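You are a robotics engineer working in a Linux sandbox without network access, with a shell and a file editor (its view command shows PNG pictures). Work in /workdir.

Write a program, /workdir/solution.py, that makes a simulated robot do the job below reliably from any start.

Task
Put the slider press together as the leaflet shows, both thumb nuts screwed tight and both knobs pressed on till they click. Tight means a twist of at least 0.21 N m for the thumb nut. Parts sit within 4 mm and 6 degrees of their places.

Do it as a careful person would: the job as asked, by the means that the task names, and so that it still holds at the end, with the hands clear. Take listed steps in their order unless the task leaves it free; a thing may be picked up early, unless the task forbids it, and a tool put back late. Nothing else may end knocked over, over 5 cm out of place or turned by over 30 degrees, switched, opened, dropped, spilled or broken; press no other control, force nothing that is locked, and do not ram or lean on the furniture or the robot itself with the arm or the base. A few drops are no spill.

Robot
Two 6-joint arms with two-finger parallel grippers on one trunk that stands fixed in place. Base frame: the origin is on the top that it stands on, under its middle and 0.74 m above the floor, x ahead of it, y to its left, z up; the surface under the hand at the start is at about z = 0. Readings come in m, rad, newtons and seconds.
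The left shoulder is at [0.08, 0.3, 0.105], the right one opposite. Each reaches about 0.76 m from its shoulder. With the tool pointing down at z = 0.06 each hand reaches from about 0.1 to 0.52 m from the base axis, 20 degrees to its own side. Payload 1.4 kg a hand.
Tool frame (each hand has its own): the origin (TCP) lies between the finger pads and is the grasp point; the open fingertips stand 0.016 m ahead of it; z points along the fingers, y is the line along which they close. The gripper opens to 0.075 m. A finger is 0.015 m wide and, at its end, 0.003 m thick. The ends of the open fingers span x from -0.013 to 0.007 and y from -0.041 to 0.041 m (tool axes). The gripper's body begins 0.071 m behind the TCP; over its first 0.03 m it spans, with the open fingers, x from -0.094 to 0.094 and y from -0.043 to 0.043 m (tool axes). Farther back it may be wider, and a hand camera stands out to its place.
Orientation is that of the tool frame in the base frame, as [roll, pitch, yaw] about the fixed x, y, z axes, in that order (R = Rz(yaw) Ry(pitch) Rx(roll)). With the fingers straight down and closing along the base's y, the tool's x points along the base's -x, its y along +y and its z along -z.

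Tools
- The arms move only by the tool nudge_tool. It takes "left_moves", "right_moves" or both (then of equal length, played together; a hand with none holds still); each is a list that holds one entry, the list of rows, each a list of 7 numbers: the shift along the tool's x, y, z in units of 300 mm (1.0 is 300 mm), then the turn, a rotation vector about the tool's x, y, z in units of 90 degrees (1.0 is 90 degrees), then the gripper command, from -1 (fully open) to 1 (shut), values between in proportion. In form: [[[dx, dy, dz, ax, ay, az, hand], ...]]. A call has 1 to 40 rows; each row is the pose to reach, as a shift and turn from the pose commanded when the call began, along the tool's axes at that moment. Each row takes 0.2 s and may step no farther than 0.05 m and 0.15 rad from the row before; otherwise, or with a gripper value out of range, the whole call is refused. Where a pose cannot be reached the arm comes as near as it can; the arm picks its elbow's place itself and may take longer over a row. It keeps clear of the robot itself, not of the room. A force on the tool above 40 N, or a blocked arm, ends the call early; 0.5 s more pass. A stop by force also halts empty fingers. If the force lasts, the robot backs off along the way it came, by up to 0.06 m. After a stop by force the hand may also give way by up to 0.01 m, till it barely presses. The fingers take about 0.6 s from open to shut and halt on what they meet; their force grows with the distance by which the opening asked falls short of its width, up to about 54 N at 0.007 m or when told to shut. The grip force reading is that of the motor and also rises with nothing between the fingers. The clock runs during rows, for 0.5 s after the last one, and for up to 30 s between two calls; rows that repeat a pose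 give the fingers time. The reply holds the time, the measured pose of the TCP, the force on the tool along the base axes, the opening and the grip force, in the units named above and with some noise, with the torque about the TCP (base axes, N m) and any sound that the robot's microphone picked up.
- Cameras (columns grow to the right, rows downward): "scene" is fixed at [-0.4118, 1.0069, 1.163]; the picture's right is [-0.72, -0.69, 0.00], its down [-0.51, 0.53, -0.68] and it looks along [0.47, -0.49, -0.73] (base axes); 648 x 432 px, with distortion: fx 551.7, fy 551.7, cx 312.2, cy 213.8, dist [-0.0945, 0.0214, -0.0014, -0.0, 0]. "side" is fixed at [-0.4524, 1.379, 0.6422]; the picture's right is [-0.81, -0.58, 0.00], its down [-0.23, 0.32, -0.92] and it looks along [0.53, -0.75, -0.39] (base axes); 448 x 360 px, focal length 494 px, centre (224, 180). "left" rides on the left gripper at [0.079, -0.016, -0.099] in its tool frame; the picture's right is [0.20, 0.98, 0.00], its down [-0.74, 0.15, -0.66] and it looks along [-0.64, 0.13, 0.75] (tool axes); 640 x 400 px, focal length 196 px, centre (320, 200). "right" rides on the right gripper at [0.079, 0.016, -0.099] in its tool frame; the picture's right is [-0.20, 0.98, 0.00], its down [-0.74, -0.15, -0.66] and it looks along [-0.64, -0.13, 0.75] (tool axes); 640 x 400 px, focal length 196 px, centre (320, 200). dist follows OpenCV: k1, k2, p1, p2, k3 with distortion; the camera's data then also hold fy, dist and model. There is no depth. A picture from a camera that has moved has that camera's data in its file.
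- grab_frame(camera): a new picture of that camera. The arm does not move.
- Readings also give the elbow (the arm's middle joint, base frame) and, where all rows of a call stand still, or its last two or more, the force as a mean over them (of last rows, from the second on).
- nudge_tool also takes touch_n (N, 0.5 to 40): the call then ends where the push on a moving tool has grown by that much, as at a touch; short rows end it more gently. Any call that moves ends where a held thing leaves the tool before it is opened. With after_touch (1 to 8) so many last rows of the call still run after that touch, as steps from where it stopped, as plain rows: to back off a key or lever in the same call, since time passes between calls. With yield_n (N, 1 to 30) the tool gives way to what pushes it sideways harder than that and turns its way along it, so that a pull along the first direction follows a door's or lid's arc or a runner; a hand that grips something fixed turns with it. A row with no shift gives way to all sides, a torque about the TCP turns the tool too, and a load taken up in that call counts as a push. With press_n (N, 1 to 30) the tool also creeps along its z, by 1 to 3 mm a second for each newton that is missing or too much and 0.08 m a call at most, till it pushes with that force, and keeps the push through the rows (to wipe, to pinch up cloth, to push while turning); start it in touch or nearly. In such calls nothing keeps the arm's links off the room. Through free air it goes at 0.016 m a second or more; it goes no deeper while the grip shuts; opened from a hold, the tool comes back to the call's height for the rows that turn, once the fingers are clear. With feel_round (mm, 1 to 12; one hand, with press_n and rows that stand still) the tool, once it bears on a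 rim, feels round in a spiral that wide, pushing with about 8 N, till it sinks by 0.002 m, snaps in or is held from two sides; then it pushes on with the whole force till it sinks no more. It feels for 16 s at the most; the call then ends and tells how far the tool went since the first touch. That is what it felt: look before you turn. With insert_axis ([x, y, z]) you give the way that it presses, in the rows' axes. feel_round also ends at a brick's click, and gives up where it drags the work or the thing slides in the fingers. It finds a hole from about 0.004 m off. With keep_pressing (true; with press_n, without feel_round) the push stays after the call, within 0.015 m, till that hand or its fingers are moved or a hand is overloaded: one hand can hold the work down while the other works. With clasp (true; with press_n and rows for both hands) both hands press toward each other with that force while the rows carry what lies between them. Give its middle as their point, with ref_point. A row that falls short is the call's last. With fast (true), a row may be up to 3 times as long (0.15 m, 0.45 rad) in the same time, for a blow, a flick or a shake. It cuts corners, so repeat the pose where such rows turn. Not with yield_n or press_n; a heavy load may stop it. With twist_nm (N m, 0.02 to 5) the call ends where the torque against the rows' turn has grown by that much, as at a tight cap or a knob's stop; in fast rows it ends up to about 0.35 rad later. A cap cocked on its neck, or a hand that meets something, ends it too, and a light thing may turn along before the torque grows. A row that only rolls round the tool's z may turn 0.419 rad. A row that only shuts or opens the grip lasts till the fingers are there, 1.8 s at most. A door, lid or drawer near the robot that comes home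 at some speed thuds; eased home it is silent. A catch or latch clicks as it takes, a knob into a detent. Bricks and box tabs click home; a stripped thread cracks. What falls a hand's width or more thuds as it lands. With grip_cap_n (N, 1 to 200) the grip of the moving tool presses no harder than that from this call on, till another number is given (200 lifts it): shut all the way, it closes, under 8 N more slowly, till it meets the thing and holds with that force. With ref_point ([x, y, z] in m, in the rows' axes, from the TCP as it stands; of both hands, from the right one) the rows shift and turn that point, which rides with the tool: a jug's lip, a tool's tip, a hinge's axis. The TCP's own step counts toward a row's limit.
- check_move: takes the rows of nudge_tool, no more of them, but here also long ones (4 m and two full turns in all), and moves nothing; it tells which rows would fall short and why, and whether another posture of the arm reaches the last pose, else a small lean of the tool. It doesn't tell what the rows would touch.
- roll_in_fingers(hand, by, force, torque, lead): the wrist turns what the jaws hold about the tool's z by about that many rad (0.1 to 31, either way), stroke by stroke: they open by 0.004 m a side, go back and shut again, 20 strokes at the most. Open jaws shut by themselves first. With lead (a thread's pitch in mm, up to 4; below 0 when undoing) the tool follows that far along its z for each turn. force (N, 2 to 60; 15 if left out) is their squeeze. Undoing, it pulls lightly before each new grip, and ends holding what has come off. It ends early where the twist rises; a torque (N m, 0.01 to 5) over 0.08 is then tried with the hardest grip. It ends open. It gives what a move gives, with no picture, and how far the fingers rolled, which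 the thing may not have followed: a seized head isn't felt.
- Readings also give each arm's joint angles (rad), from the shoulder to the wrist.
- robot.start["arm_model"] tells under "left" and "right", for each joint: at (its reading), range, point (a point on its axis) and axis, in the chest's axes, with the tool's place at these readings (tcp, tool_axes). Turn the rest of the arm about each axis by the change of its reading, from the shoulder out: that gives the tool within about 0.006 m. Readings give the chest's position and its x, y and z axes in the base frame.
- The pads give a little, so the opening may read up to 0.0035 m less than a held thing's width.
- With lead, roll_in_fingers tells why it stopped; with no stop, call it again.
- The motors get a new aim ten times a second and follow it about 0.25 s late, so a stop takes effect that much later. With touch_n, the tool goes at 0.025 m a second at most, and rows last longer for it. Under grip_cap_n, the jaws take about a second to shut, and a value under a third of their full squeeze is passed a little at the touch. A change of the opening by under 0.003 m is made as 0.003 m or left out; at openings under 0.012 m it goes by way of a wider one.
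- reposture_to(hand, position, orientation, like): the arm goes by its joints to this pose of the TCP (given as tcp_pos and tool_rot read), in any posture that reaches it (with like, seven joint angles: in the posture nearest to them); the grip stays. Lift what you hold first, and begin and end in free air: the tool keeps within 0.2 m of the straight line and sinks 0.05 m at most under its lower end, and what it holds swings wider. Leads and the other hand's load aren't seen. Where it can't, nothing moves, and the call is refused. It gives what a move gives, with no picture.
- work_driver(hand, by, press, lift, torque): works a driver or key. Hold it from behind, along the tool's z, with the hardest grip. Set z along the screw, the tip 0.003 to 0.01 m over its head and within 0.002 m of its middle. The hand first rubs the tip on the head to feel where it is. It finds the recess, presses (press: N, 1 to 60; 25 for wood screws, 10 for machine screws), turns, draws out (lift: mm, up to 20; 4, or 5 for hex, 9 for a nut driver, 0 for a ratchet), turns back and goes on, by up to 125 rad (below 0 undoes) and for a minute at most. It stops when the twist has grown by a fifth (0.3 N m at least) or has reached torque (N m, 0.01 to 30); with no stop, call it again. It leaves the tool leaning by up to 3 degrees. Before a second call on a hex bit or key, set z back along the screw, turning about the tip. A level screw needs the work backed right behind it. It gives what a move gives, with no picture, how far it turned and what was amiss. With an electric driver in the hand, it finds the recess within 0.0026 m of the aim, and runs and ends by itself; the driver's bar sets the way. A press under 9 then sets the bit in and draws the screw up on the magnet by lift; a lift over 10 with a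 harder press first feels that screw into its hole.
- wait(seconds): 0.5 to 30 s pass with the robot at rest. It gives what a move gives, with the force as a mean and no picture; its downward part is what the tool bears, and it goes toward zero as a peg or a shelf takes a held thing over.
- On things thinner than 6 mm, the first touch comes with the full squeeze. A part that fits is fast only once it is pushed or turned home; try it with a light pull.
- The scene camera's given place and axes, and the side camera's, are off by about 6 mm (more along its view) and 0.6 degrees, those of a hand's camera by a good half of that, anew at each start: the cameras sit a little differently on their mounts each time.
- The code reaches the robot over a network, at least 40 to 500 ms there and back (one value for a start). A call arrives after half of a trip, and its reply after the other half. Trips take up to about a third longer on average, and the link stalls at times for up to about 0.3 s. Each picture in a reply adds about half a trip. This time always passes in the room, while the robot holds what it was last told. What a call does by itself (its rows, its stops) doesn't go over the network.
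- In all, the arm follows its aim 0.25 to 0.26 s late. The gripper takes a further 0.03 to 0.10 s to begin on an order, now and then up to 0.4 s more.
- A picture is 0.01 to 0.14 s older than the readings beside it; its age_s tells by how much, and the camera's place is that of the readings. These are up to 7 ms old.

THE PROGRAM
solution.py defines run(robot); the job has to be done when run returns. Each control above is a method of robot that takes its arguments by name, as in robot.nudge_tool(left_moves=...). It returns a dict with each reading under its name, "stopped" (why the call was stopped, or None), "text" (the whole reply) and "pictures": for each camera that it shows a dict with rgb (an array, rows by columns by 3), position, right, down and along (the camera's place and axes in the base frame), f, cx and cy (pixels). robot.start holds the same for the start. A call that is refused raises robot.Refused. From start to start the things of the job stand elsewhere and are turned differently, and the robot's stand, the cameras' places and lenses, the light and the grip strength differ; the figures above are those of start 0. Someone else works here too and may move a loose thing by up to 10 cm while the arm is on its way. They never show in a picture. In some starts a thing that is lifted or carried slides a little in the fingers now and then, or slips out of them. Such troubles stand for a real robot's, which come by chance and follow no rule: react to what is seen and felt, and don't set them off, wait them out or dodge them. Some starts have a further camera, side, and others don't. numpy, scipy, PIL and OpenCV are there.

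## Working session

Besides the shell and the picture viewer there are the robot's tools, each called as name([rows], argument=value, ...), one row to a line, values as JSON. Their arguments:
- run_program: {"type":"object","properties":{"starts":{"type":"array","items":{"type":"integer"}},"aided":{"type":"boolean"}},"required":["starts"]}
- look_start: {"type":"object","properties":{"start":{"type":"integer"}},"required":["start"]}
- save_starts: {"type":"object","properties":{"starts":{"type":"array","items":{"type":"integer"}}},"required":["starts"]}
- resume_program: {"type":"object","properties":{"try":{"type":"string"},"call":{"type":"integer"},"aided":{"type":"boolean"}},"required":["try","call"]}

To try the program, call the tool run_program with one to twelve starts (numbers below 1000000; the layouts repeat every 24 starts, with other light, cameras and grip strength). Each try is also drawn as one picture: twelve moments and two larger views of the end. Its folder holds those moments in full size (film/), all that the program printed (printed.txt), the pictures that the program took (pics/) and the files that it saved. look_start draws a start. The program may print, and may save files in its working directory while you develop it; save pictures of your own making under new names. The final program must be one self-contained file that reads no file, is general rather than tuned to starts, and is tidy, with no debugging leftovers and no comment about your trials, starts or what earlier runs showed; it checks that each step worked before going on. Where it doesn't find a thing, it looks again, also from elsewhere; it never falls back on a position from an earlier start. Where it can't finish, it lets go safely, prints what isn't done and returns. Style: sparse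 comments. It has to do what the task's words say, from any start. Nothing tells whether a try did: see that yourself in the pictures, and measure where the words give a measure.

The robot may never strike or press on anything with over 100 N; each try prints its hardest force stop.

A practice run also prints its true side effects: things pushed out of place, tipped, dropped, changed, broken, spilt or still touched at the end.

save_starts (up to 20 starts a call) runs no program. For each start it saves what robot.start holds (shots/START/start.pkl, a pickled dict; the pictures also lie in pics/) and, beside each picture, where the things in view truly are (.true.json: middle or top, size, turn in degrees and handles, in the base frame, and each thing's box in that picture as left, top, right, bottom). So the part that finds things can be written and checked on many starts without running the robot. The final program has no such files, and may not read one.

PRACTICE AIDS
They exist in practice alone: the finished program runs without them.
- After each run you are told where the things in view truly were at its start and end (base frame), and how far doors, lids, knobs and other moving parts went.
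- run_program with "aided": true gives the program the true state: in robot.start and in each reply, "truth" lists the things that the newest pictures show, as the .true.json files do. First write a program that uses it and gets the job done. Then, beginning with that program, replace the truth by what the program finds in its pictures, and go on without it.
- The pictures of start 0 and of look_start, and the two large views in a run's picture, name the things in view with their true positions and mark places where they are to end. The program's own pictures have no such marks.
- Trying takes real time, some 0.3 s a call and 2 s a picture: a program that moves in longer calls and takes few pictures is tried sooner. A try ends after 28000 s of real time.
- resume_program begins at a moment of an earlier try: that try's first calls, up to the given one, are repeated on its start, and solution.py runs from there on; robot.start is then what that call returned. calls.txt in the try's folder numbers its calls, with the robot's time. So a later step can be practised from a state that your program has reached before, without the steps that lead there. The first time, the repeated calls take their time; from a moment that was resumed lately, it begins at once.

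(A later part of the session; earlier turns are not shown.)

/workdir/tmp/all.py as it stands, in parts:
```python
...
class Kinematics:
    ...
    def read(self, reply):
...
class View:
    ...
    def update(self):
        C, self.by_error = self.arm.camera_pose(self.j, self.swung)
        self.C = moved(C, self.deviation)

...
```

```bash
cd /workdir; cat src/f_world.py src/g_motion.py src/h_fit.py src/j_plan.py src/m_job.py
```

```text
# ---------------------------------------------------------------- collisions

WALL_X = .77
MAST = Round('mast', None, [(0, .055, 0, .8)])
FOOT_PLATE = Block('foot plate', (.04, .1), .02)
PLATE = Block('base plate', BASE_HALF, BASE_TOP - BASE_BOTTOM)
BOARD = Block('board', (.14, .14), BOARD_TOP)
LEAFLET, LEAFLET_SLOPE = Block('leaflet', (.162, .21), .1), deg(55.3)


class World:
    """Everything that the arms must keep clear of."""

    def __init__(self):
        self.arms = []
        self.fixed = [Thing(MAST, np.eye(4))]
        self.press, self.parts = [], []

    @property
    def things(self):
        return self.fixed + self.press + self.parts

    def gaps(self, X, radii=0., ignore=(), reach=.05):
        """Distances of balls from the room and the things in it; exact up to reach."""
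        radii = np.broadcast_to(radii, X.shape[:-1])
        gap = np.minimum(X[..., 2], WALL_X - X[..., 0]) - radii
        x, y, z = (np.ascontiguousarray(c) for c in np.moveaxis(X, -1, 0))
        for thing in self.things:
            if thing not in ignore:
                (x0, y0, _), (x1, y1, z1) = thing.bounds
                near = np.maximum(np.maximum(np.maximum(x0 - x, x - x1), np.maximum(y0 - y, y - y1)), z - z1) < radii + reach
                if near.any():
                    gap[near] = np.minimum(gap[near], thing.distance(X[near]) - radii[near])
        return gap


def capsule_distance(X, a, b):
    d = b - a
    t = np.clip(np.sum((X - a) * d, -1, keepdims=True) / np.sum(d * d, -1, keepdims=True), 0, 1)
    return norm(X - a - t * d, axis=-1)


class Body(Kinematics):
    """An arm's shape, and ways through the room for it."""

    def __init__(self, start, name, world):
        super().__init__(start, name)
        self.world = world
        self.held, self.in_hand = None, None
        self.parked = np.array([self.side * 1.3, -.1, 1.55, 1., 0, 0])
        world.arms.append(self)
        world.fixed.append(Thing(FOOT_PLATE, self.foot))

    def skeleton(self, j):
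        T, points, _ = chain(self.true_joints(j))
        return self.true_foot() @ T, apply(self.true_foot(), points)

    def clearance(self, j, width, ignore=(), load=None, reach=.05):
        """The least gap between the arm, with the load's points (tool frame), and anything else."""
        T, P = self.skeleton(np.atleast_2d(j))
        hand = self.hand_balls(width)
        if load is not None:
            hand = np.vstack([hand, np.c_[load, np.zeros(len(load))]])
        s = np.linspace(1, 0, 6, endpoint=False)[:, None]
        links = [P[:, None, k] * (1 - s) + P[:, None, k + 1] * s for k in (2, 1)]
        X = np.concatenate([apply(T, hand[:, :3])] + links, 1)
        radii = np.r_[hand[:, 3], [.048] * 12]
        gap = self.world.gaps(X, radii, (*ignore, self.held), reach)
        n = len(hand)
        for k, thickness in ((0, .055), (1, .042)):
            own = capsule_distance(X[:, :n], P[:, None, k], P[:, None, k + 1]) - thickness - radii[:n]
            gap[:, :n] = np.minimum(gap[:, :n], own)
        gap = gap.min(1)
        for other in self.world.arms:
            if other is not self:
                U, Q = other.skeleton(other.parked)
                Q = np.vstack([Q[:5], apply(U, [[0, 0, -.09], [0, 0, 0]])])
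                big = radii > .015
                for a, b, thickness in zip(Q, Q[1:], (.06, .05, .05, .05, .1, .1)):
                    gap = np.minimum(gap, (capsule_distance(X[:, big], a, b) - radii[big]).min(1) - thickness)
        return gap

    def load(self):
        return None if self.held is None else apply(self.in_hand, self.held.shape.hull)

    def between(self, a, b, step):
        """Joint rows from a to b in which no part of the hand goes much farther than step."""
        probe = chain(a + (b - a) * np.linspace(0, 1, 9)[:, None])[0]
        turns = np.arccos(np.clip((np.sum(probe[1:, :3, :3] * probe[:-1, :3, :3], (1, 2)) - 1) / 2, -1, 1))
        length = 8 * np.maximum(norm(np.diff(probe[:, :3, 3], axis=0), axis=1), .36 * turns).max()
        return a + (b - a) * np.linspace(0, 1, 2 + int(length / step))[1:, None]

    def route(self, start, goal, width, ignore=(), margin=.025):
        """Joint waypoints to the goal that keep the margin, or near both ends what gap these leave."""
        load, rng = self.load(), np.random.default_rng(0)
        ends = np.array([start, goal])
        end_gaps, end_poses = self.clearance(ends, width, ignore, load), self.tool_pose(ends)
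        marks = np.array([[0, 0, 0], [.085, 0, -.1], [-.09, 0, -.07]])

        def free(j):
            away = norm(apply(self.tool_pose(j), marks)[:, None] - apply(end_poses, marks), axis=-1).max(-1)
            needed = np.minimum(margin, (end_gaps - .002 + .1 * np.maximum(away - .02, 0)).min(1))
            return self.clearance(j, width, ignore, load, margin) > needed

        nodes, known = ends, {}
        for spread in (0, .25, .5, .9):
            if spread:
                lifted = [self.joints(shifted(T, z * UP)) for T in end_poses for z in (.03, .07, .12)]
                mix = rng.choice([0, 0, .3, .5, .7, 1, 1], 80)[:, None]
                extra = start + (goal - start) * mix + spread * (rng.normal(size=(80, 6)) * [.4, .4, .5, .5, .4, 1]
                                                                 - [0, .6, .4, 0, 0, 0])
                extra = np.vstack([lifted, extra])
                extra = extra[self.spare(extra) > .02]
                nodes = np.vstack([nodes, extra[free(extra)][:30]]) if len(extra) else nodes
            cost = norm((nodes[:, None] - nodes) * [2, 2, 1.5, 1, 1, .5], axis=-1) + .1
            for _ in range(150):
                for (a, b), good in known.items():
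                    if not good:
                        cost[a, b] = cost[b, a] = 0
                length, before = dijkstra(cost, indices=0, return_predecessors=True)
                if np.isinf(length[1]):
                    break
                way = [1]
                while way[0]:
                    way.insert(0, before[way[0]])
                for a, b in zip(way, way[1:]):
                    if (a, b) not in known:
                        known[a, b] = free(self.between(nodes[a], nodes[b], .018)).all()
                    if not known[a, b]:
                        break
                else:
                    return nodes[way[1:]]
        if margin > .01:
            return self.route(start, goal, width, ignore, .008)
        raise Trouble(f'no free way for the {self.name} arm')


# ---------------------------------------------------------------- motion

SHAKE = np.array([.009, .011, -.012, .012, .012, .013])


class Arm(Body):
    def __init__(self, robot, name, world):
        super().__init__(robot.start, name, world)
        self.robot = robot
        self.aim = self.j.copy()
        self.opening = OPEN
        self.reply = robot.start

    @property
    def T(self):
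        return self.tool_pose(self.j, self.swung)

    def take(self, reply):
        self.reply = reply
        for arm in self.world.arms:
            arm.read(reply)
        if self.held is not None:
            self.held.T = self.T @ self.in_hand

    def play(self, path, opening=None, **options):
        """Runs joint rows; gives the reason if they were cut short."""
        path = np.atleast_2d(path)
        openings = np.broadcast_to(self.opening if opening is None else opening, len(path))
        while len(path):
            steps = inv(chain(self.aim)[0]) @ chain(path[:40])[0]
            rows = []
            for D, width in zip(steps, openings):
                turn = rotvec(D[:3, :3])
                rows.append([*(D[:3, 3] / .3).tolist(), *(turn / (np.pi / 2)).tolist(),
                             float(np.clip(1 - 2 * width / OPEN, -1, 1))])
                if norm(turn) > 2:
                    break
            self.take(self.robot.nudge_tool(**{self.name + '_moves': [rows]}, **options))
            self.aim, self.opening = path[len(rows) - 1].copy(), openings[len(rows) - 1]
            path, openings = path[len(rows):], openings[len(rows):]
            cut = self.reply['stopped'] or next((key for key in self.reply if 'out of reach' in key), None)
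            if cut or 'press_n' in options:
                self.aim = self.j.copy()
            if cut and self.held and 'left the tool' in cut:
                raise Lost(self.held, 'slipped out of the fingers')
            if cut:
                return cut

    def travel(self, goal, opening=None, ignore=()):
        """Goes to the joint readings goal along a free way."""
        opening = self.opening if opening is None else opening
        width = self.width if self.held else max(opening, self.width)
        way = [self.aim, *self.route(self.j, goal, width, ignore)]
        step = .03 if self.held else .04
        cut = self.play(np.vstack([self.between(a, b, step) for a, b in zip(way, way[1:])]), opening)
        if cut:
            raise Trouble(f'the {self.name} arm stopped on its way: {cut}')

    def settle(self, goal, within=.0006, size=1.):
        """Works the joints free of their friction with a dying shake about the goal."""
        for attempt in range(4):
            centre = goal if attempt == 0 else self.aim + .7 * (goal - self.j)
            self.play([centre + size * SHAKE * (1 - k / 12) * (-1) ** k for k in range(13)])
            miss = motion(self.tool_pose(goal), self.tool_pose(self.j))
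            if norm(miss[:3] * [1, 1, .7]) < within:
                break
        self.aim = goal.copy()

    def glide(self, goal, step=.008):
        """A short straight move that is known to be free."""
        cut = self.play(self.between(self.aim, goal, step))
        if cut:
            raise Trouble(f'the {self.name} hand was stopped: {cut}')

    def reach(self, T):
        j = self.joints(T)
        if self.spare(j) < 0:
            raise Trouble(f'the {self.name} arm does not reach there')
        return j

    def line(self, shift, step=.01):
        """Joint rows that shift the tool in a straight line."""
        T = self.tool_pose(self.aim)
        s = np.linspace(0, 1, 2 + int(norm(shift) / step))[1:, None]
        path = self.joints(shifted(T, s * shift))
        return path[np.cumprod(self.spare(path) > -.001) > 0]

    def set_grip(self, opening, **options):
        self.play([self.aim] * 2, opening, **options)

    def look(self):
        return View(self, self.robot.grab_frame(camera=self.name)['pictures'][self.name])


# ---------------------------------------------------------------- measuring parts

def find_outline(thing, view, reach, others=()):
    """The thing's outline points (own frame) with their edges in the picture, and how many could be seen."""
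    X, m = thing.shape.outline(apply(inv(thing.T), view.eye), max(.002, norm(thing.middle - view.eye) / 70))
    W = apply(thing.T, X)
    uv, n, strength, seen = view.find_edges(W, m @ thing.T[:3, :3].T, reach)
    for other in others:
        if other is not thing and other.may_hide(thing, view.eye):
            seen &= ~other.hides(W, view.eye)
    good = seen & (strength > 5)
    return X[good], uv[good], n[good], strength[good], seen.sum()


def fit(things, views, expected, spread, reaches, others=()):
    """Moves things as one body until their outlines lie on the edges in the views.

    expected is a frame on that body, whose place is known to spread along and about its own axes.
    Gives the frame's new pose.
    """
    frame = expected
    prior = np.kron(np.eye(2), expected[:3, :3].T) / np.array(spread)[:, None]
    for reach in reaches:
        found = [(thing, view, find_outline(thing, view, reach, others)) for thing in things for view in views]
        for _ in range(3):
            rows = [np.c_[prior, prior @ motion(expected, frame)]]
            for thing, view, (X, uv, n, strength, _) in found:
                W = apply(thing.T, X)
                r, g = view.misfit(W, uv, n)
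                noise = max(.4, reach / 4)
                weight = np.sqrt(np.minimum(strength / 20, 1)) / (2 * noise * (1 + (r / noise / 2) ** 2))
                rows.append(np.c_[by_motion(g, W, frame[:3, 3]), r] * weight[:, None])
            J = np.vstack(rows)
            step = moved(frame, -np.linalg.lstsq(J[:, :6], J[:, 6], rcond=None)[0]) @ inv(frame)
            frame = step @ frame
            for thing in things:
                thing.T = step @ thing.T
    return frame


def agreement(thing, views, others=()):
    """The share of the thing's visible outline that lies on edges."""
    hits, total = 0, 0
    for view in views:
        X, uv, n, strength, seen = find_outline(thing, view, 2, others)
        r = view.misfit(apply(thing.T, X), uv, n)[0]
        hits, total = hits + np.sum(np.exp(-(r / .9) ** 2) * ramp(strength, 3, 12)), total + seen
    return hits / max(total, 20)


# ---------------------------------------------------------------- grasps

ANCHOR = np.array([0, 0, .01])
HOVER = .03
# Where the fingers' ends may take each part: height on its axis, width there and a cost.
HOLDS = {
    DISC: [(.0085, .051, 0), (.0105, .051, .2), (.0025, .051, .3)],
    RING: [(.026, .06, 0), (.034, .06, .3)],
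    PLUNGER: [(.07, .012, 0), (.09, .012, .3), (.035, .012, .5)],
    BRIDGE: [(.0085, .036, 0), (.0105, .036, .2)],
    NUT: [(.009, .029, 0), (.011, .029, .2)],
    BUSH: [(.019, .028, 0), (.005, .021, .2)],
    KNOB: [(.023, .034, 0)],
}


class Grasps:
    """All ways to hold a shape: tool poses in its frame, by hold and by spin about its axis."""

    def __init__(self, shape):
        pitches = deg(np.arange(-180, 180, 7.5))
        self.height, self.width, cost = np.repeat(np.array(HOLDS[shape]), len(pitches), 0).T
        self.pitch = np.tile(pitches, len(HOLDS[shape]))
        self.cost = cost / 2
        self.spins = deg(np.arange(90, 450, 180 if shape is BRIDGE else 10))
        self.poses = pose(tool(self.spins, self.pitch[:, None]), self.height[:, None, None] * UP) @ pose(p=-ANCHOR)


GRASPS = {shape: Grasps(shape) for shape in HOLDS}


def grasp_costs(arm, part, T, rise=HOVER, gap=.016):
    """The cost of every grasp of the part standing at T, coming from rise above; inf where it fails."""
    grasps, was = GRASPS[part.shape], part.T
    poses = T @ grasps.poses
    cost = np.full(poses.shape[:2], np.inf)
    index = np.nonzero(poses[..., 2, 2] < -.3)
    poses = poses[index]
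    levels = np.r_[0, np.linspace(.008, rise, 2 + int(rise / .035))]
    path = np.stack([arm.joints(shifted(poses, z * UP)) for z in levels], 1)
    spare = arm.spare(path).min(1)
    good = (spare > .04) & (np.abs(path[..., 4]).max(1) < 1.)
    room = np.ones(len(poses))
    part.T = T
    widths = np.minimum(grasps.width[index[0]] + gap, OPEN)
    for width in np.unique(widths):
        for k in range(len(levels)):
            these = np.nonzero(good & (widths == width))[0]
            if len(these):
                free = arm.clearance(path[these, k], width, reach=.01)
                good[these] = free > (.0015 if k else .001)
                room[these] = np.minimum(room[these], free if k else 1)
    part.T = was
    j = path[:, 0]
    effort = (3 * (1 + poses[:, 2, 2]) + .3 * j[:, 4] ** 2 + .05 * j[:, 5] ** 2 + .5 * ramp(spare, .2, .04)
              + .6 * ramp(j[:, 2], 1.2, .5) + 1.5 * ramp(room, gap / 2.2, 0) + grasps.cost[index[0]])
    cost[index] = np.where(good, effort, np.inf)
    return cost


# ---------------------------------------------------------------- the job

# Survey poses about each arm's foot: bearing, distance, height, pitch and roll.
SURVEY = ([(a, .31, .185, .15, 85) for a in (95, 60, 25, -10, -45)] + [(a, .38, .21, .3, 0) for a in (-55, -15, 25)]
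          + [(a, .31, .185, .15, -85) for a in (-55, -20, 15, 50)] + [(60, .38, .21, .3, 0)])
# For each part: its distance from the press's middle, its seat's height, and the height at which it first meets something.
PLACES = {
    DISC: (PAD_Y, PAD_TOP, .03),
    RING: (PAD_Y, BASE_TOP, .037),
    PLUNGER: (PAD_Y, .037, .061),
    BRIDGE: (0, POST_SHOULDER, .143),
    NUT: (POST_Y, POST_TOP, POST_TOP),
    BUSH: (PAD_Y, .11, .143),
    KNOB: (PAD_Y, .128, .143),
}


class Job:
    def __init__(self, robot):
        self.world = World()
        self.arms = [Arm(robot, name, self.world) for name in ('left', 'right')]
        self.views = []

    def survey(self):
        for arm in self.arms:
            arm.play(arm.line(.04 * UP, .03))
        for arm in self.arms:
            arm.travel(arm.parked)
        for arm in self.arms:
            for bearing, r, z, pitch, roll in SURVEY:
                a = deg(bearing) * arm.side
                arm.travel(arm.reach(arm.foot @ pose(tool(a, pitch, deg(roll) * arm.side), [r * np.cos(a), r * np.sin(a), z])))
                self.views.append(arm.look())
            arm.travel(arm.parked)
            seat_camera(arm, [view for view in self.views if view.arm is arm])
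        marks = find_landmarks(self.views)
        calibrate(self.arms, marks, self.views, (30, 20, 12, 6, 3, 3))
        self.base = marks[0].T
        self.world.press = [Thing(PLATE, shifted(self.base, BASE_BOTTOM * UP))] + [
            Thing(shape, self.base @ pose(p=[0, side * y, 0])) for shape, y in ((POST, POST_Y), (PAD, PAD_Y)) for side in (-1, 1)]
        self.world.fixed += [Thing(BOARD, mark.T) for mark in marks[1:]]

    def use(self, arm):
        for other in self.arms:
            if other is not arm and np.abs(other.j - other.parked).max() > .1:
                other.travel(other.parked)

    def pick(self, arm, part, hold, spin):
        grasps = GRASPS[part.shape]
        self.use(arm)
        hover = arm.reach(shifted(part.T @ grasps.poses[hold, spin], HOVER * UP))
        arm.travel(hover, min(grasps.width[hold] + .016, OPEN))
        arm.settle(hover, .002)
        view = arm.look()
        self.refine(part, view)
        goal = arm.reach(part.T @ grasps.poses[hold, spin])
        arm.glide(arm.reach(shifted(arm.tool_pose(goal), HOVER * UP)))
        arm.glide(arm.reach(shifted(arm.tool_pose(goal), .002 * UP)))
        arm.settle(goal, .0008, .6)
        arm.set_grip(0)
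        if abs(arm.width - grasps.width[hold] + .001) > .004:
            raise Trouble('missed')
        arm.held, arm.in_hand = part, inv(arm.T) @ part.T
        arm.in_hand[1, 3] -= apply(arm.in_hand, grasps.height[hold] * UP)[1]
        arm.play(arm.line(HOVER * UP))

    def refine(self, part, view):
        flat = part.axis[2] > .999
        frame = pose(p=part.middle)
        fit([part], [view], frame, [.004, .004, .0004 if flat else .002, *[.005 if flat else .05] * 2, .05], (6, 3, 2), self.world.things)

    def measure_held(self, arm, view):
        part = Thing(arm.held.shape, arm.in_hand)
        fit([part], [view.from_tool()], pose(p=ANCHOR), [.0015, .0003, .001, .006, .04, .02], (6, 3, 2))
        arm.in_hand = part.T
        arm.held.T = arm.T @ arm.in_hand

    def measure_press(self, view):
        """The press's pose as this view has it."""
        pieces = [Thing(t.shape, t.T) for t in self.world.press + [p for p in self.world.parts if p.fitted]]
        held = [view.arm.held] if view.arm.held else []
        return fit(pieces, [view], self.base, [.002, .002, .001, .005, .005, .01], (6, 3, 2), pieces + held)
```

```bash
cd /workdir; cat dev/dbg.py dev/e6a.py dev/e9.py dev/e11.py dev/lib.py dev/build.py
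```

```text
import pickle, time, traceback
np.set_printoptions(precision=2, suppress=True, linewidth=200)
TRUE = {'forming disc': DISC, 'forming ring': RING, 'plunger': PLUNGER, 'thumb nut': NUT, 'guide bush': BUSH, 'press knob': KNOB, 'press bridge': BRIDGE}
LOG = dict(calls=[], looks=[], fits=[])
class Spy:
    def __init__(s, robot):
        s.r, s.start, s.Refused, s.n, s.truth, s.all = robot, robot.start, robot.Refused, 0, [], []
        s.note(robot.start)
    def note(s, r):
        if r.get('truth'): s.truth = r['truth']; s.all += r['truth']
    def __getattr__(s, name):
        def call(**kw):
            r = getattr(s.r, name)(**kw); s.n += 1; s.note(r)
            LOG['calls'].append((name, kw, {k: v for k, v in r.items() if k != 'pictures'}))
            extra = {k: v for k, v in r.items() if v is not None and k not in s.start and k not in ('truth', 'taken') and 'allow a turn' not in k and 'mean force' not in k}
            if extra or r.get('stopped'): print('   call', s.n, name, r.get('stopped'), extra)
            return r
        return call
_look, _play, _fit = Arm.look, Arm.play, fit
def look(s):
    v = _look(s); v.n = s.robot.n; v.truth = s.robot.truth
    LOG['looks'].append(dict(n=v.n, arm=s.name, j=v.j, swung=v.swung, width=v.width, f=v.f, centre=v.centre, truth=v.truth, in_hand=s.in_hand if s.held else None,
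        held=s.held.shape.name if s.held else None, error=s.error.copy(), seat=s.camera_seat.copy(), things=[(t.shape.name, t.T.copy(), t is s.held) for t in s.world.things]))
    return v
def play(s, path, *a, **k):
    r = _play(s, path, *a, **k); LOG.setdefault('plays', []).append((s.robot.n, s.name, s.aim.copy(), s.j.copy(), s.reply[s.name + '_ft_force'], s.reply[s.name + '_torque'], s.held is not None)); return r
def fit(things, views, *a, **k):
    before = [t.T.copy() for t in things]; r = _fit(things, views, *a, **k)
    if len(views) <= 2: LOG['fits'].append(dict(n=[v.n for v in views], C=[v.C.copy() for v in views], things=[(t.shape.name, b, t.T.copy()) for t, b in zip(things, before)]))
    return r
Arm.look, Arm.play = look, play
def mm(A, B):
    x = motion(A, B); return np.r_[x[:3] * 1e3, np.degrees(x[3:])].round(1)
def gauge(job, truth):
    B = [t for t in truth if t['name'] == 'press base'][-1]
    return job.base @ inv(pose(about(2, deg(B['yaw'] + 90)), [*B['centre'][:2], 0]))
def truth_parts(job, robot):
    G = gauge(job, robot.all); tr = list({(t['name'], *np.round(t['centre'], 2)): t for t in robot.all}.values())
    for t in tr:
        if t['name'] == 'leaflet':
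            job.world.fixed.append(Thing(LEAFLET, G @ pose(about(2, deg(t['yaw'] + 90)), [*t['centre'][:2], 0]) @ pose(about(1, -LEAFLET_SLOPE), [-.107, 0, 0]) @ pose(p=[.162, 0, -.1])))
        if t['name'] not in TRUE: continue
        sh = TRUE[t['name']]; c = apply(G, t['centre'])
        if any(p.shape is sh and norm(p.middle - c) < .015 for p in job.world.parts): continue
        views = sorted([v for v in job.views if v.sees(c[None])[0]], key=lambda v: norm(v.eye - c))[:6]; best = (-1, None)
        for az in (np.arange(12) * np.pi / 6 if t['tilt'] % 180 else [0]):
            R = rot(deg(t['tilt']) * np.array([np.cos(az), np.sin(az), 0])) @ about(2, deg(t['yaw'] + 90))
            p = Thing(sh, pose(R, c) @ pose(p=[0, 0, -sh.height / 2])); a = .1 if t['tilt'] % 180 else 1e-4
            fit([p], views, pose(p=c), [.003, .003, .002 if t['tilt'] % 180 else .0003, a, a, .03], (4, 3, 2))
            best = max(best, (agreement(p, views), p), key=lambda b: b[0])
        job.world.parts.append(best[1]); print(sh.name, c, 't', t['tilt'], 'off', 1e3 * (best[1].middle - c), round(np.degrees(angle_between(best[1].axis, UP))), 'agree', round(best[0], 2), len(views))
def true_in_base(robot, shape, near=None):
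    B = [t for t in robot.all if t['name'] == 'press base'][-1]
    I = inv(pose(about(2, deg(B['yaw'] + 90)), [*B['centre'][:2], 0]))
    return [(apply(I, t['centre']) * 1e3, t['tilt']) for t in robot.truth if TRUE.get(t['name']) is shape and norm(apply(I, t['centre'])[:2]) < .13], B['centre'], B['yaw']
def save():
    pickle.dump(LOG, open('log.pkl', 'wb'))
SH = {v.name: v for v in list(globals().values()) if isinstance(v, (Round, Block))}
def mark(job, robot, tag):
    W = job.world; pack = lambda ts: [(t.shape.name, t.T.copy(), t.fitted) for t in ts]
    LOG.setdefault('states', {})[robot.n] = dict(base=job.base.copy(), fixed=pack(W.fixed), press=pack(W.press), parts=pack(W.parts), truth=robot.all[-60:],
        arms=[dict(error=a.error.copy(), camera_seat=a.camera_seat.copy(), aim=a.aim.copy(), swung=a.swung, opening=a.opening, in_hand=a.in_hand) for a in job.arms],
        held=[W.parts.index(a.held) if a.held else None for a in job.arms])
    print('# state', robot.n, tag)
def restore(job, robot, run, n):
    import glob
    st = pickle.load(open(glob.glob(f'/workdir/runs/{run}*/log.pkl')[0], 'rb'))['states'][n]; W = job.world
    def unpack(l):
        out = [Thing(SH[a], T) for a, T, _ in l]
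        for t, x in zip(out, l): t.fitted = x[2]
        return out
    job.base, W.fixed, W.press, W.parts = st['base'], unpack(st['fixed']), unpack(st['press']), unpack(st['parts']); robot.all = st['truth'] + robot.all; robot.n = n
    for a, d, h in zip(job.arms, st['arms'], st['held']): a.__dict__.update(d); a.held = None if h is None else W.parts[h]
def resumed(robot):
    if 'arm_model' not in robot.start or 'left' not in robot.start.get('pictures', {}) or 'right' not in robot.start['pictures']:
        s0 = pickle.load(open('/workdir/shots/0/start.pkl', 'rb')); robot.start = {**s0, **robot.start, 'pictures': s0['pictures']}
    return robot
def wrench(arm): return np.array(arm.reply[arm.name + '_ft_force']), np.array(arm.reply[arm.name + '_torque'])
def install(job, robot, shape, side):
    y, seat, entry = PLACES[shape]
    local = pose(p=[0, side * y, seat]); best = (np.inf,)
    for part in job.world.parts:
        if part.shape is shape and not part.fitted:
            for arm in job.arms:
                a = grasp_costs(arm, part, part.T); b = grasp_costs(arm, part, job.base @ local, entry - seat + .012, .008)
                c = a.min(1) + 2 * b.min(1); h = c.argmin()
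                if c[h] < best[0]: best = (c[h], part, arm, h, a[h].argmin(), b[h].argmin())
    if np.isinf(best[0]): raise Trouble('no plan ' + shape.name)
    _, part, arm, h, s0, s1 = best; G = GRASPS[shape]
    print('==', shape.name, side, arm.name, 'cost', round(best[0], 2), 'pitch', np.degrees(G.pitch[h]), 'h', G.height[h], 'n', robot.n)
    T0 = part.T.copy(); job.pick(arm, part, h, s0); print(' width', arm.width, 'vs plan', mm(inv(G.poses[h, s0]), arm.in_hand))
    H0 = arm.in_hand; job.measure_held(arm, arm.look()); print(' in hand', mm(H0, arm.in_hand))
    local = local @ pose(about(2, G.spins[s1] - G.spins[s0]))
    def goal(B, z): return arm.reach(shifted(B @ local, (z - seat) * UP) @ inv(arm.in_hand))
    j = goal(job.base, entry + .01); arm.travel(j); arm.settle(j)
    for z in (entry + .004,):
        v = arm.look(); H0 = arm.in_hand; job.measure_held(arm, v); B = job.measure_press(v)
        print(' n', v.n, 'in hand', mm(H0, arm.in_hand), 'press', mm(job.base, B), 'mine', 1e3 * apply(inv(B), part.middle), 'true', true_in_base(robot, shape))
        j = goal(B, z); arm.glide(j); arm.settle(j, .0005, .7)
    if shape is BRIDGE:
        j = goal(B, .133); arm.glide(j, .003); arm.settle(j, .0005, .7); entry = .129
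        v = arm.look(); H0 = arm.in_hand; job.measure_held(arm, v); B = job.measure_press(v)
        print(' n', v.n, 'in hand', mm(H0, arm.in_hand), 'press', mm(job.base, B), 'mine', mm(B @ local, part.T), 'true', true_in_base(robot, shape))
        j = goal(B, .133); arm.settle(j, .0005, .7)
    n = int((entry + .004 - seat + .003) / .001)
    path = np.array([goal(B, z) + .5 * SHAKE * (-1) ** k * (k < n - 1) for k, z in enumerate(np.linspace(entry + .004, seat - .003, n))])
    arm.play(path)
    v = arm.look(); H0 = arm.in_hand; job.measure_held(arm, v); B = job.measure_press(v)
    print(' down n', v.n, 'in hand', mm(H0, arm.in_hand), 'mine', 1e3 * apply(inv(B), part.middle), 'true', true_in_base(robot, shape), wrench(arm))
    arm.aim_was = arm.aim; arm.play([goal(B, max(seat, apply(inv(B), part.T[:3, 3])[2]))])
    arm.set_grip(G.width[h] + .008); arm.held = None; part.T = job.base @ local; part.fitted = True
    arm.play(arm.line(.04 * UP)); v = arm.look(); print(' left n', v.n, true_in_base(robot, shape))
    return arm, part
def tr(robot, name):
    robot.grab_frame(camera='scene') if not [t for t in robot.truth if t['name'] == name] else 0
    return [(t['centre'], t['yaw'], t['tilt']) for t in robot.truth if t['name'] in (name, 'press base') and t['centre'][2] > .05]
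def run(robot):
    robot = Spy(resumed(robot)); job = Job(robot)
    try:
        restore(job, robot, '014', 238)
        [p for p in job.world.parts if p.shape is BRIDGE][0].T = job.base @ pose(p=[0, 0, .103])
        arm = job.arms[1]; part = max([p for p in job.world.parts if p.shape is NUT], key=lambda p: p.middle[0]); G = GRASPS[NUT]
        local = pose(p=[0, -POST_Y, .115]); a = grasp_costs(arm, part, part.T); b = grasp_costs(arm, part, job.base @ local, .024, .008)
        for h in range(len(b)):
            if 0 and G.height[h] < .01: print(round(np.degrees(G.pitch[h])), ''.join('#' if x else '.' for x in np.isfinite(b[h])), a[h].min().round(2))
        h = np.argmax(np.isfinite(b).sum(1) * np.isfinite(a).any(1) - 10 * np.abs(G.pitch) - G.cost * 50); ok = np.isfinite(b[h]); N = len(ok)
        runs = [next(k for k in range(N + 1) if k == N or not ok[(s - k) % N]) for s in range(N)]; s1 = int(np.argmax(runs)); span = deg(10) * (runs[s1] - 1)
        s0 = a[h].argmin(); print('pitch', np.degrees(G.pitch[h]), 'span', np.degrees(span))
        arm.in_hand = inv(G.poses[h, s0]); B = job.base; st = pickle.load(open('/workdir/runs/015_start25/log.pkl', 'rb'))
        arm.in_hand = st['states'][262]['arms'][1]['in_hand']; B = job.base @ inv(job.base); arm.aim = st['plays'][-1][2]; part.T = job.base @ local; robot.n = 293
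        N0 = arm.tool_pose(arm.aim) @ arm.in_hand; z = 0; turns = np.linspace(0, span, 2 + int(span / .12))
        def goal(z, t): return arm.reach(shifted(N0, z * UP) @ pose(about(2, -t)) @ inv(arm.in_hand))
        for i in range(24):
            cut = arm.play([goal(z - .00125 * t / 6.28, t) for t in turns], 0, twist_nm=.3); z -= .00125 * span / 6.28
            got = -motion(N0, arm.T @ arm.in_hand)[5]
            print(i, robot.n, 'turn', round(np.degrees(got)), 'z', round(1e3 * (arm.T @ arm.in_hand)[2, 3], 1), *wrench(arm), arm.look().n if i % 3 == 2 or cut else '', tr(robot, 'thumb nut')[0] if i % 3 == 2 or cut else '')
            if cut:
                mark(job, robot, 'seated'); print(arm.reply['text'][-400:])
                for k in range(1, 4):
                    arm.play([goal(z, got + .04 * k)] * 3); arm.look()
                    print('  more', k, round(np.degrees(-motion(N0, arm.T @ arm.in_hand)[5]), 1), 1e3 * (arm.aim - arm.j), *wrench(arm), arm.reply.get('right_mean force'), tr(robot, 'thumb nut')[0])
                break
            arm.set_grip(.038); arm.play([goal(z, t) for t in turns[::-1]]); arm.set_grip(0)
    except Exception: traceback.print_exc(file=__import__('sys').stdout)
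    save()
def tr(robot, name):
    return [(t['centre'], t['yaw'], t['tilt']) for t in robot.truth if t['name'] in (name, 'press base', 'plunger') and t['centre'][2] > .05]
def bring(job, robot, shape, side, name, depth):
    y, seat, entry = PLACES[shape]; local = pose(p=[0, side * y, seat]); best = (np.inf,)
    for part in job.world.parts:
        if part.shape is shape and not part.fitted:
            for arm in job.arms:
                a = grasp_costs(arm, part, part.T); b = grasp_costs(arm, part, job.base @ local, entry - seat + .012, .008)
                c = a.min(1) + 2 * b.min(1); h = c.argmin()
                if c[h] < best[0]: best = (c[h], part, arm, h, a[h].argmin(), b[h].argmin())
    _, part, arm, h, s0, s1 = best; G = GRASPS[shape]
    print('==', shape.name, side, arm.name, 'cost', round(best[0], 2), 'pitch', np.degrees(G.pitch[h]), 'h', G.height[h], 'n', robot.n)
    job.pick(arm, part, h, s0); H0 = arm.in_hand; job.measure_held(arm, arm.look()); print(' width', arm.width, 'in hand', mm(H0, arm.in_hand))
    local = local @ pose(about(2, G.spins[s1] - G.spins[s0]))
    def goal(B, z): return arm.reach(shifted(B @ local, (z - seat) * UP) @ inv(arm.in_hand))
    j = goal(job.base, entry + .01); arm.travel(j); arm.settle(j)
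    v = arm.look(); H0 = arm.in_hand; job.measure_held(arm, v); B = job.measure_press(v)
    print(' n', v.n, 'in hand', mm(H0, arm.in_hand), 'press', mm(job.base, B), 'mine', 1e3 * apply(inv(B), part.middle), tr(robot, name))
    j = goal(B, entry + .004); arm.glide(j); arm.settle(j, .0005, .7); mark(job, robot, 'above'); z = entry + .004
    for z1 in depth:
        n = int((z - z1) / .001); arm.play([goal(B, z) + .5 * SHAKE * (-1) ** k * (k < n - 1) for k, z in enumerate(np.linspace(z, z1, n))]); z = z1
        v = arm.look(); print(' down', z1, v.n, 'mine', 1e3 * apply(inv(B), part.T[:3, 3]), tr(robot, name), *wrench(arm))
    arm.play([goal(B, apply(inv(B), part.T[:3, 3])[2])]); arm.set_grip(G.width[h] + .008); arm.held = None; part.T = job.base @ local; part.fitted = True
    arm.play(arm.line(.03 * UP)); v = arm.look(); print(' left n', v.n, tr(robot, name)); mark(job, robot, 'left')
def run(robot):
    robot = Spy(resumed(robot)); job = Job(robot)
    try:
        restore(job, robot, '016', 364); arm = job.arms[1]; arm.set_grip(.038); arm.play(arm.line(.03 * UP))
        bring(job, robot, BUSH, 1, 'guide bush', (.135, .122, .116, .11))
        bring(job, robot, KNOB, 1, 'press knob', (.139, .134, .129, .124, .118, .11))
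    except Exception: traceback.print_exc(file=__import__('sys').stdout)
    save()
import glob,pickle,sys,time,types
import numpy as np
np.set_printoptions(precision=2,suppress=True,linewidth=220)
src=''.join(open(f).read() for f in sorted(glob.glob('/workdir/src/[a-y]_*.py')))
open('/workdir/tmp/all.py','w').write(src)
sys.path.insert(0,'/workdir/tmp')
import all as S
from all import *
from mont import mont
import os
if os.path.exists('/workdir/tmp/a.png'): os.remove('/workdir/tmp/a.png')
def load_old(run):
    D=pickle.load(open(f'/workdir/runs/{run}/log.pkl','rb'))
    arms=[Kinematics(D['start'],h) for h in('left','right')]; views=[]
    for l in D['log']:
        a=arms[l['hand']=='right']; a.read(l['r']); views.append(View(a,l['pic']))
    for a in arms:
        c=a.camera_seat.copy(); seat_camera(a,[v for v in views if v.arm is a]); print('seat',1e3*(a.camera_seat-c)[:3,3])
    return D,arms,views

SHAPES={v.name:v for v in vars(S).values() if isinstance(v,(Round,Block))}
START0=pickle.load(open('/workdir/shots/0/start.pkl','rb'))
class Run:
    def __init__(s,name):
        s.dir=glob.glob(f'/workdir/runs/{name}*')[0]; s.L=pickle.load(open(s.dir+'/log.pkl','rb')); s.looks={l['n']:l for l in s.L['looks']}
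    def view(s,n,final=False):
        l=s.looks[n]; a=Kinematics(START0,l['arm']); k=[x for x in s.L['looks'] if x['arm']==l['arm']][-1] if final else l
        a.error=k['error'].copy(); a.camera_seat=k['seat']; a.j,a.swung,a.width=l['j'],l['swung'],l['width']
        f=sorted([f for f in glob.glob(s.dir+'/pics/*.png') if '/000_' not in f],key=lambda f:int(f.split('/')[-1].split('_')[0]))[sorted(s.looks).index(n)]
        v=View(a,dict(rgb=np.ascontiguousarray(cv2.imread(f)[...,::-1]),f=l['f'],cx=l['centre'][0]+.5,cy=l['centre'][1]+.5)); v.n=n; return v
    def things(s,n): return [Thing(SHAPES[a],T) for a,T,_ in s.looks[n]['things'] if a in SHAPES]
    def fits(s,n): return [f for f in s.L['fits'] if n in f['n']]
def crop(v,c,h,things=(),size=420,step=.002,gamma=1,hide=True):
    d=norm(c-v.eye); z=(c-v.eye)/d; x=unit(np.cross(z,v.C[:3,1])); y=np.cross(z,x); q=np.linspace(-h,h,size)
    if np.abs(v.C[2,2])<.7 or v.eye[2]>0: x=unit(np.cross(z,UP)); y=np.cross(z,x)
    else: x=unit(np.cross(z,-UP)); y=np.cross(z,x)
    im=cv2.remap(v.raw,*v.project(c+q[None,:,None]*x+q[:,None,None]*y).astype(np.float32).transpose(2,0,1),cv2.INTER_CUBIC)
    im=(255*(im/255)**gamma).astype(np.uint8)
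    for t in things:
        X,m=t.shape.outline(apply(inv(t.T),v.eye),step); W=apply(t.T,X)
        if hide:
            ok=v.sees(W)
            for o in things:
                if o is not t: ok&=~o.hides(W,v.eye)
            W=W[ok]
        W=W-v.eye; W=W/(W@z)[:,None]*d
        for a,b in np.c_[W@x,W@y]/h*(size-1)/2+(size-1)/2:
            if abs(a)<3e3 and abs(b)<3e3: cv2.circle(im,(int(round(a)),int(round(b))),1,(0,255,0),-1)
    cv2.putText(im,str(getattr(v,'n','')),(4,16),0,.55,(255,0,255),2)
    return im
def show_fit(R,n,k,h=None,c=None,**kw):
    v=R.view(n); f=R.fits(n)[k]; v.C=f['C'][f['n'].index(n)]; th=[Thing(SHAPES[a],T) for a,_,T in f['things']]
    return crop(v,th[0].middle if c is None else apply(th[0].T,c),h or 1.3*max(th[0].shape.radius,th[0].shape.height/2),th,**kw)
import glob,sys
src=''.join(open(f).read() for f in sorted(glob.glob('/workdir/src/[a-y]_*.py')))
for f in sys.argv[1:]: src+='\n\n'+open(f).read()
open('/workdir/solution.py','w').write(src); compile(src,'s','exec'); print(len(src.splitlines()),'lines')
```

View /workdir/start0/pics/000_scene.png

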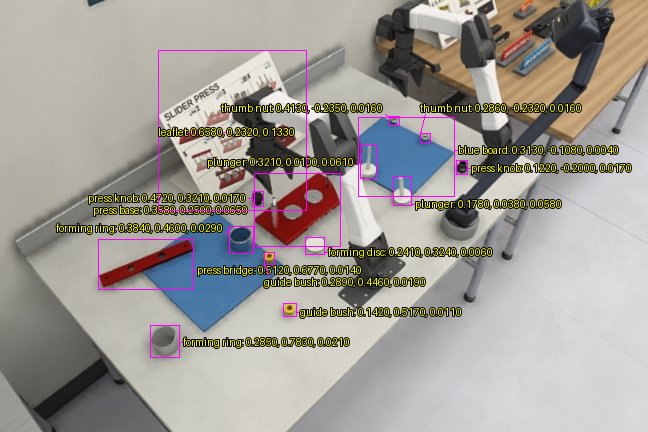

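```bash
cd /workdir; python3 - <<'E'
s=open('dev/dbg.py').read()
s=s.replace("a.__dict__.update(d); a.held = None if h is None else W.parts[h]","""
        a.__dict__.update(d); a.held = None if h is None else W.parts[h]
        if np.abs(a.aim - a.j).max() > .05: print('stale aim', a.name, a.aim, a.j); a.aim = a.j.copy()""").replace("st['held']): \n","st['held']):\n")
open('dev/dbg.py','w').write(s)
E
python3 dev/build.py dev/dbg.py dev/e6a.py dev/e11.py; head -c 2500 runs/018_start25/printed.txt; tail -5 runs/018_start25/calls.txt | cut -c1-300
```

```text
1289 lines
== bush 1 left cost 0.31 pitch 14.999999999999998 h 0.019 n 366
   call 369 nudge_tool None {'left hand out of reach, approached as far as the arm can': 'row 14 (row 14: joint 1 at its end (1 is at the shoulder); short by 0.028 m and 0.105 rad)'}
Traceback (most recent call last):
  File "solution.py", line 1284, in run
    bring(job, robot, BUSH, 1, 'guide bush', (.135, .122, .116, .11))
    ~~~~~^^^^^^^^^^^^^^^^^^^^^^^^^^^^^^^^^^^^^^^^^^^^^^^^^^^^^^^^^^^^
  File "solution.py", line 1268, in bring
    job.pick(arm, part, h, s0); H0 = arm.in_hand; job.measure_held(arm, arm.look()); print(' width', arm.width, 'in hand', mm(H0, arm.in_hand))
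    ~~~~~~~~^^^^^^^^^^^^^^^^^^
  File "solution.py", line 1106, in pick
    arm.travel(hover, min(grasps.width[hold] + .016, OPEN))
    ~~~~~~~~~~^^^^^^^^^^^^^^^^^^^^^^^^^^^^^^^^^^^^^^^^^^^^^
  File "solution.py", line 907, in travel
    raise Trouble(f'the {self.name} arm stopped on its way: {cut}')
<run_path>.Trouble: the left arm stopped on its way: left hand out of reach, approached as far as the arm can
365 868.6 s nudge_tool
366 870.3 s nudge_tool
367 875.3 s nudge_tool
368 877.6 s nudge_tool
369 881.4 s nudge_tool
```

resume_program(try="016_start25", call=364, aided=true)

```text
start 25: the program ran to its end; ended at 987 s after 63 calls; force stops 0; side effects: none; picture: runs/019_start25/film.png
truly, at the start (base frame, m): press bridge middle [0.366, 0.378, 0.014], turned -84.0 degrees; forming disc middle [0.452, 0.172, 0.006], turned -125.0 degrees; forming ring middle [0.176, 0.289, 0.029], turned 123.0 degrees; plunger middle [0.256, -0.227, 0.061], turned -78.0 degrees; guide bush middle [0.156, 0.485, 0.019], turned -61.0 degrees; forming disc middle [0.161, 0.413, 0.014], turned -78.0 degrees; forming ring middle [0.451, 0.387, 0.026], turned 12.0 degrees; plunger middle [0.517, -0.185, 0.057], turned -42.0 degrees; guide bush middle [0.342, 0.624, 0.011], turned -125.0 degrees; thumb nut middle [0.049, -0.136, 0.008], turned -83.0 degrees; press knob middle [0.355, -0.098, 0.025], turned 99.0 degrees; thumb nut middle [0.419, -0.077, 0.016], turned 116.0 degrees; press knob middle [0.255, -0.084, 0.025], turned -19.0 degrees; blue board middle [0.351, -0.207, 0.004], turned -91.0 degrees; blue board middle [0.291, 0.404, 0.004], turned -88.0 degrees; press base middle [0.308, 0.1, 0.065], turned -90.0 degrees
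truly, at the end (base frame, m): press bridge middle [0.308, 0.1, 0.109], turned 90.0 degrees; forming ring middle [0.308, 0.058, 0.04], turned 101.0 degrees; plunger middle [0.309, 0.058, 0.09], turned -50.0 degrees; guide bush middle [0.156, 0.485, 0.019], turned -61.0 degrees; forming ring middle [0.308, 0.142, 0.04], turned -40.0 degrees; plunger middle [0.308, 0.142, 0.09], turned 11.0 degrees; guide bush middle [0.308, 0.142, 0.12], turned 162.0 degrees; thumb nut middle [0.049, -0.136, 0.008], turned -83.0 degrees; press knob middle [0.355, -0.098, 0.025], turned 99.0 degrees; thumb nut middle [0.308, -0.007, 0.123], turned 70.0 degrees; press knob middle [0.307, 0.143, 0.148], turned 11.0 degrees; press base middle [0.308, 0.1, 0.065], turned -90.0 degrees; blue board middle [0.291, 0.404, 0.004], turned -88.0 degrees; leaflet middle [0.609, 0.085, 0.133], turned -91.0 degrees; blue board middle [0.351, -0.207, 0.004], turned -91.0 degrees
, ([0.308, 0.1, 0.065], -90.0, 0)] [-3.   3.7 -4.8] [-0.12 -0.04 -0.08]
 down 0.116 390 mine [ -1.15  42.02 117.14] [([0.309, 0.058, 0.09], -50.0, 0), ([0.308, 0.143, 0.09], 11.0, 0), ([0.308, 0.143, 0.128], 162.0, 2), ([0.308, 0.1, 0.065], -90.0, 0)] [-4.   3.6 -2.5] [ 0.05  0.05 -0.06]
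 down 0.11 392 mine [ -0.93  42.12 112.85] [([0.309, 0.058, 0.09], -50.0, 0), ([0.308, 0.143, 0.09], 11.0, 0), ([0.308, 0.143, 0.124], 162.0, 2), ([0.308, 0.1, 0.065], -90.0, 0)] [ 0.6 -0.3  1.8] [0.03 0.   0.02]
 left n 396 [([0.309, 0.058, 0.09], -50.0, 0), ([0.308, 0.143, 0.09], 11.0, 0), ([0.308, 0.143, 0.124], 162.0, 2), ([0.308, 0.1, 0.065], -90.0, 0)]
# state 396 left
== knob 1 left cost 0.31 pitch 14.999999999999998 h 0.023 n 396
 width 0.0329 in hand [ 0.6  0.2 -0.1 -0.   1.4  0. ]
 n 408 in hand [-0.   0.2  0.2 -0.   0.2  0. ] press [ 1.1  0.3 -0.2 -0.2 -0.4  0.1] mine [  0.01  41.39 169.66] [([0.309, 0.058, 0.09], -50.0, 0), ([0.308, 0.143, 0.09], 11.0, 0), ([0.306, 0.143, 0.17], 12.0, 1), ([0.308, 0.1, 0.065], -90.0, 0)]
# state 411 above
 down 0.139 413 mine [  0.64  41.61 139.8 ] [([0.309, 0.058, 0.09], -50.0, 0), ([0.308, 0.142, 0.09], 11.0, 0), ([0.307, 0.142, 0.157], 11.0, 2), ([0.308, 0.1, 0.065], -90.0, 0)] [-1.5  1.  -0.8] [-0.06 -0.02 -0.06]
 down 0.134 415 mine [  0.46  41.52 135.18] [([0.309, 0.058, 0.09], -50.0, 0), ([0.308, 0.143, 0.09], 11.0, 0), ([0.307, 0.143, 0.152], 11.0, 2), ([0.308, 0.1, 0.065], -90.0, 0)] [ 5.6 -1.7  5.6] [ 0.07  0.18 -0.13]
 down 0.129 417 mine [  0.52  41.42 134.22] [([0.309, 0.058, 0.09], -50.0, 0), ([0.308, 0.143, 0.09], 11.0, 0), ([0.307, 0.143, 0.152], 12.0, 3), ([0.308, 0.1, 0.065], -90.0, 0)] [-3.5  3.6  0.1] [ 0.02  0.13 -0.15]
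 down 0.124 419 mine [  0.47  41.27 133.33] [([0.309, 0.058, 0.09], -50.0, 0), ([0.308, 0.143, 0.09], 11.0, 0), ([0.307, 0.143, 0.151], 11.0, 4), ([0.308, 0.1, 0.065], -90.0, 0)] [0.6 1.6 8.3] [ 0.06  0.2  -0.14]
 down 0.118 421 mine [  1.24  41.44 130.24] [([0.309, 0.058, 0.09], -50.0, 0), ([0.308, 0.142, 0.09], 11.0, 0), ([0.307, 0.143, 0.148], 12.0, 4), ([0.308, 0.1, 0.065], -90.0, 0)] [ 3.8 -2.  12.3] [0.17 0.18 0.12]
 down 0.11 423 mine [  0.97  41.44 129.83] [([0.309, 0.058, 0.09], -50.0, 0), ([0.308, 0.142, 0.09], 11.0, 0), ([0.307, 0.143, 0.148], 12.0, 5), ([0.308, 0.1, 0.065], -90.0, 0)] [-0.8  0.3 11.7] [0.18 0.28 0.02]
 left n 427 [([0.309, 0.058, 0.09], -50.0, 0), ([0.308, 0.142, 0.09], 11.0, 0), ([0.307, 0.143, 0.148], 11.0, 3), ([0.308, 0.1, 0.065], -90.0, 0)]
# state 427 left
```

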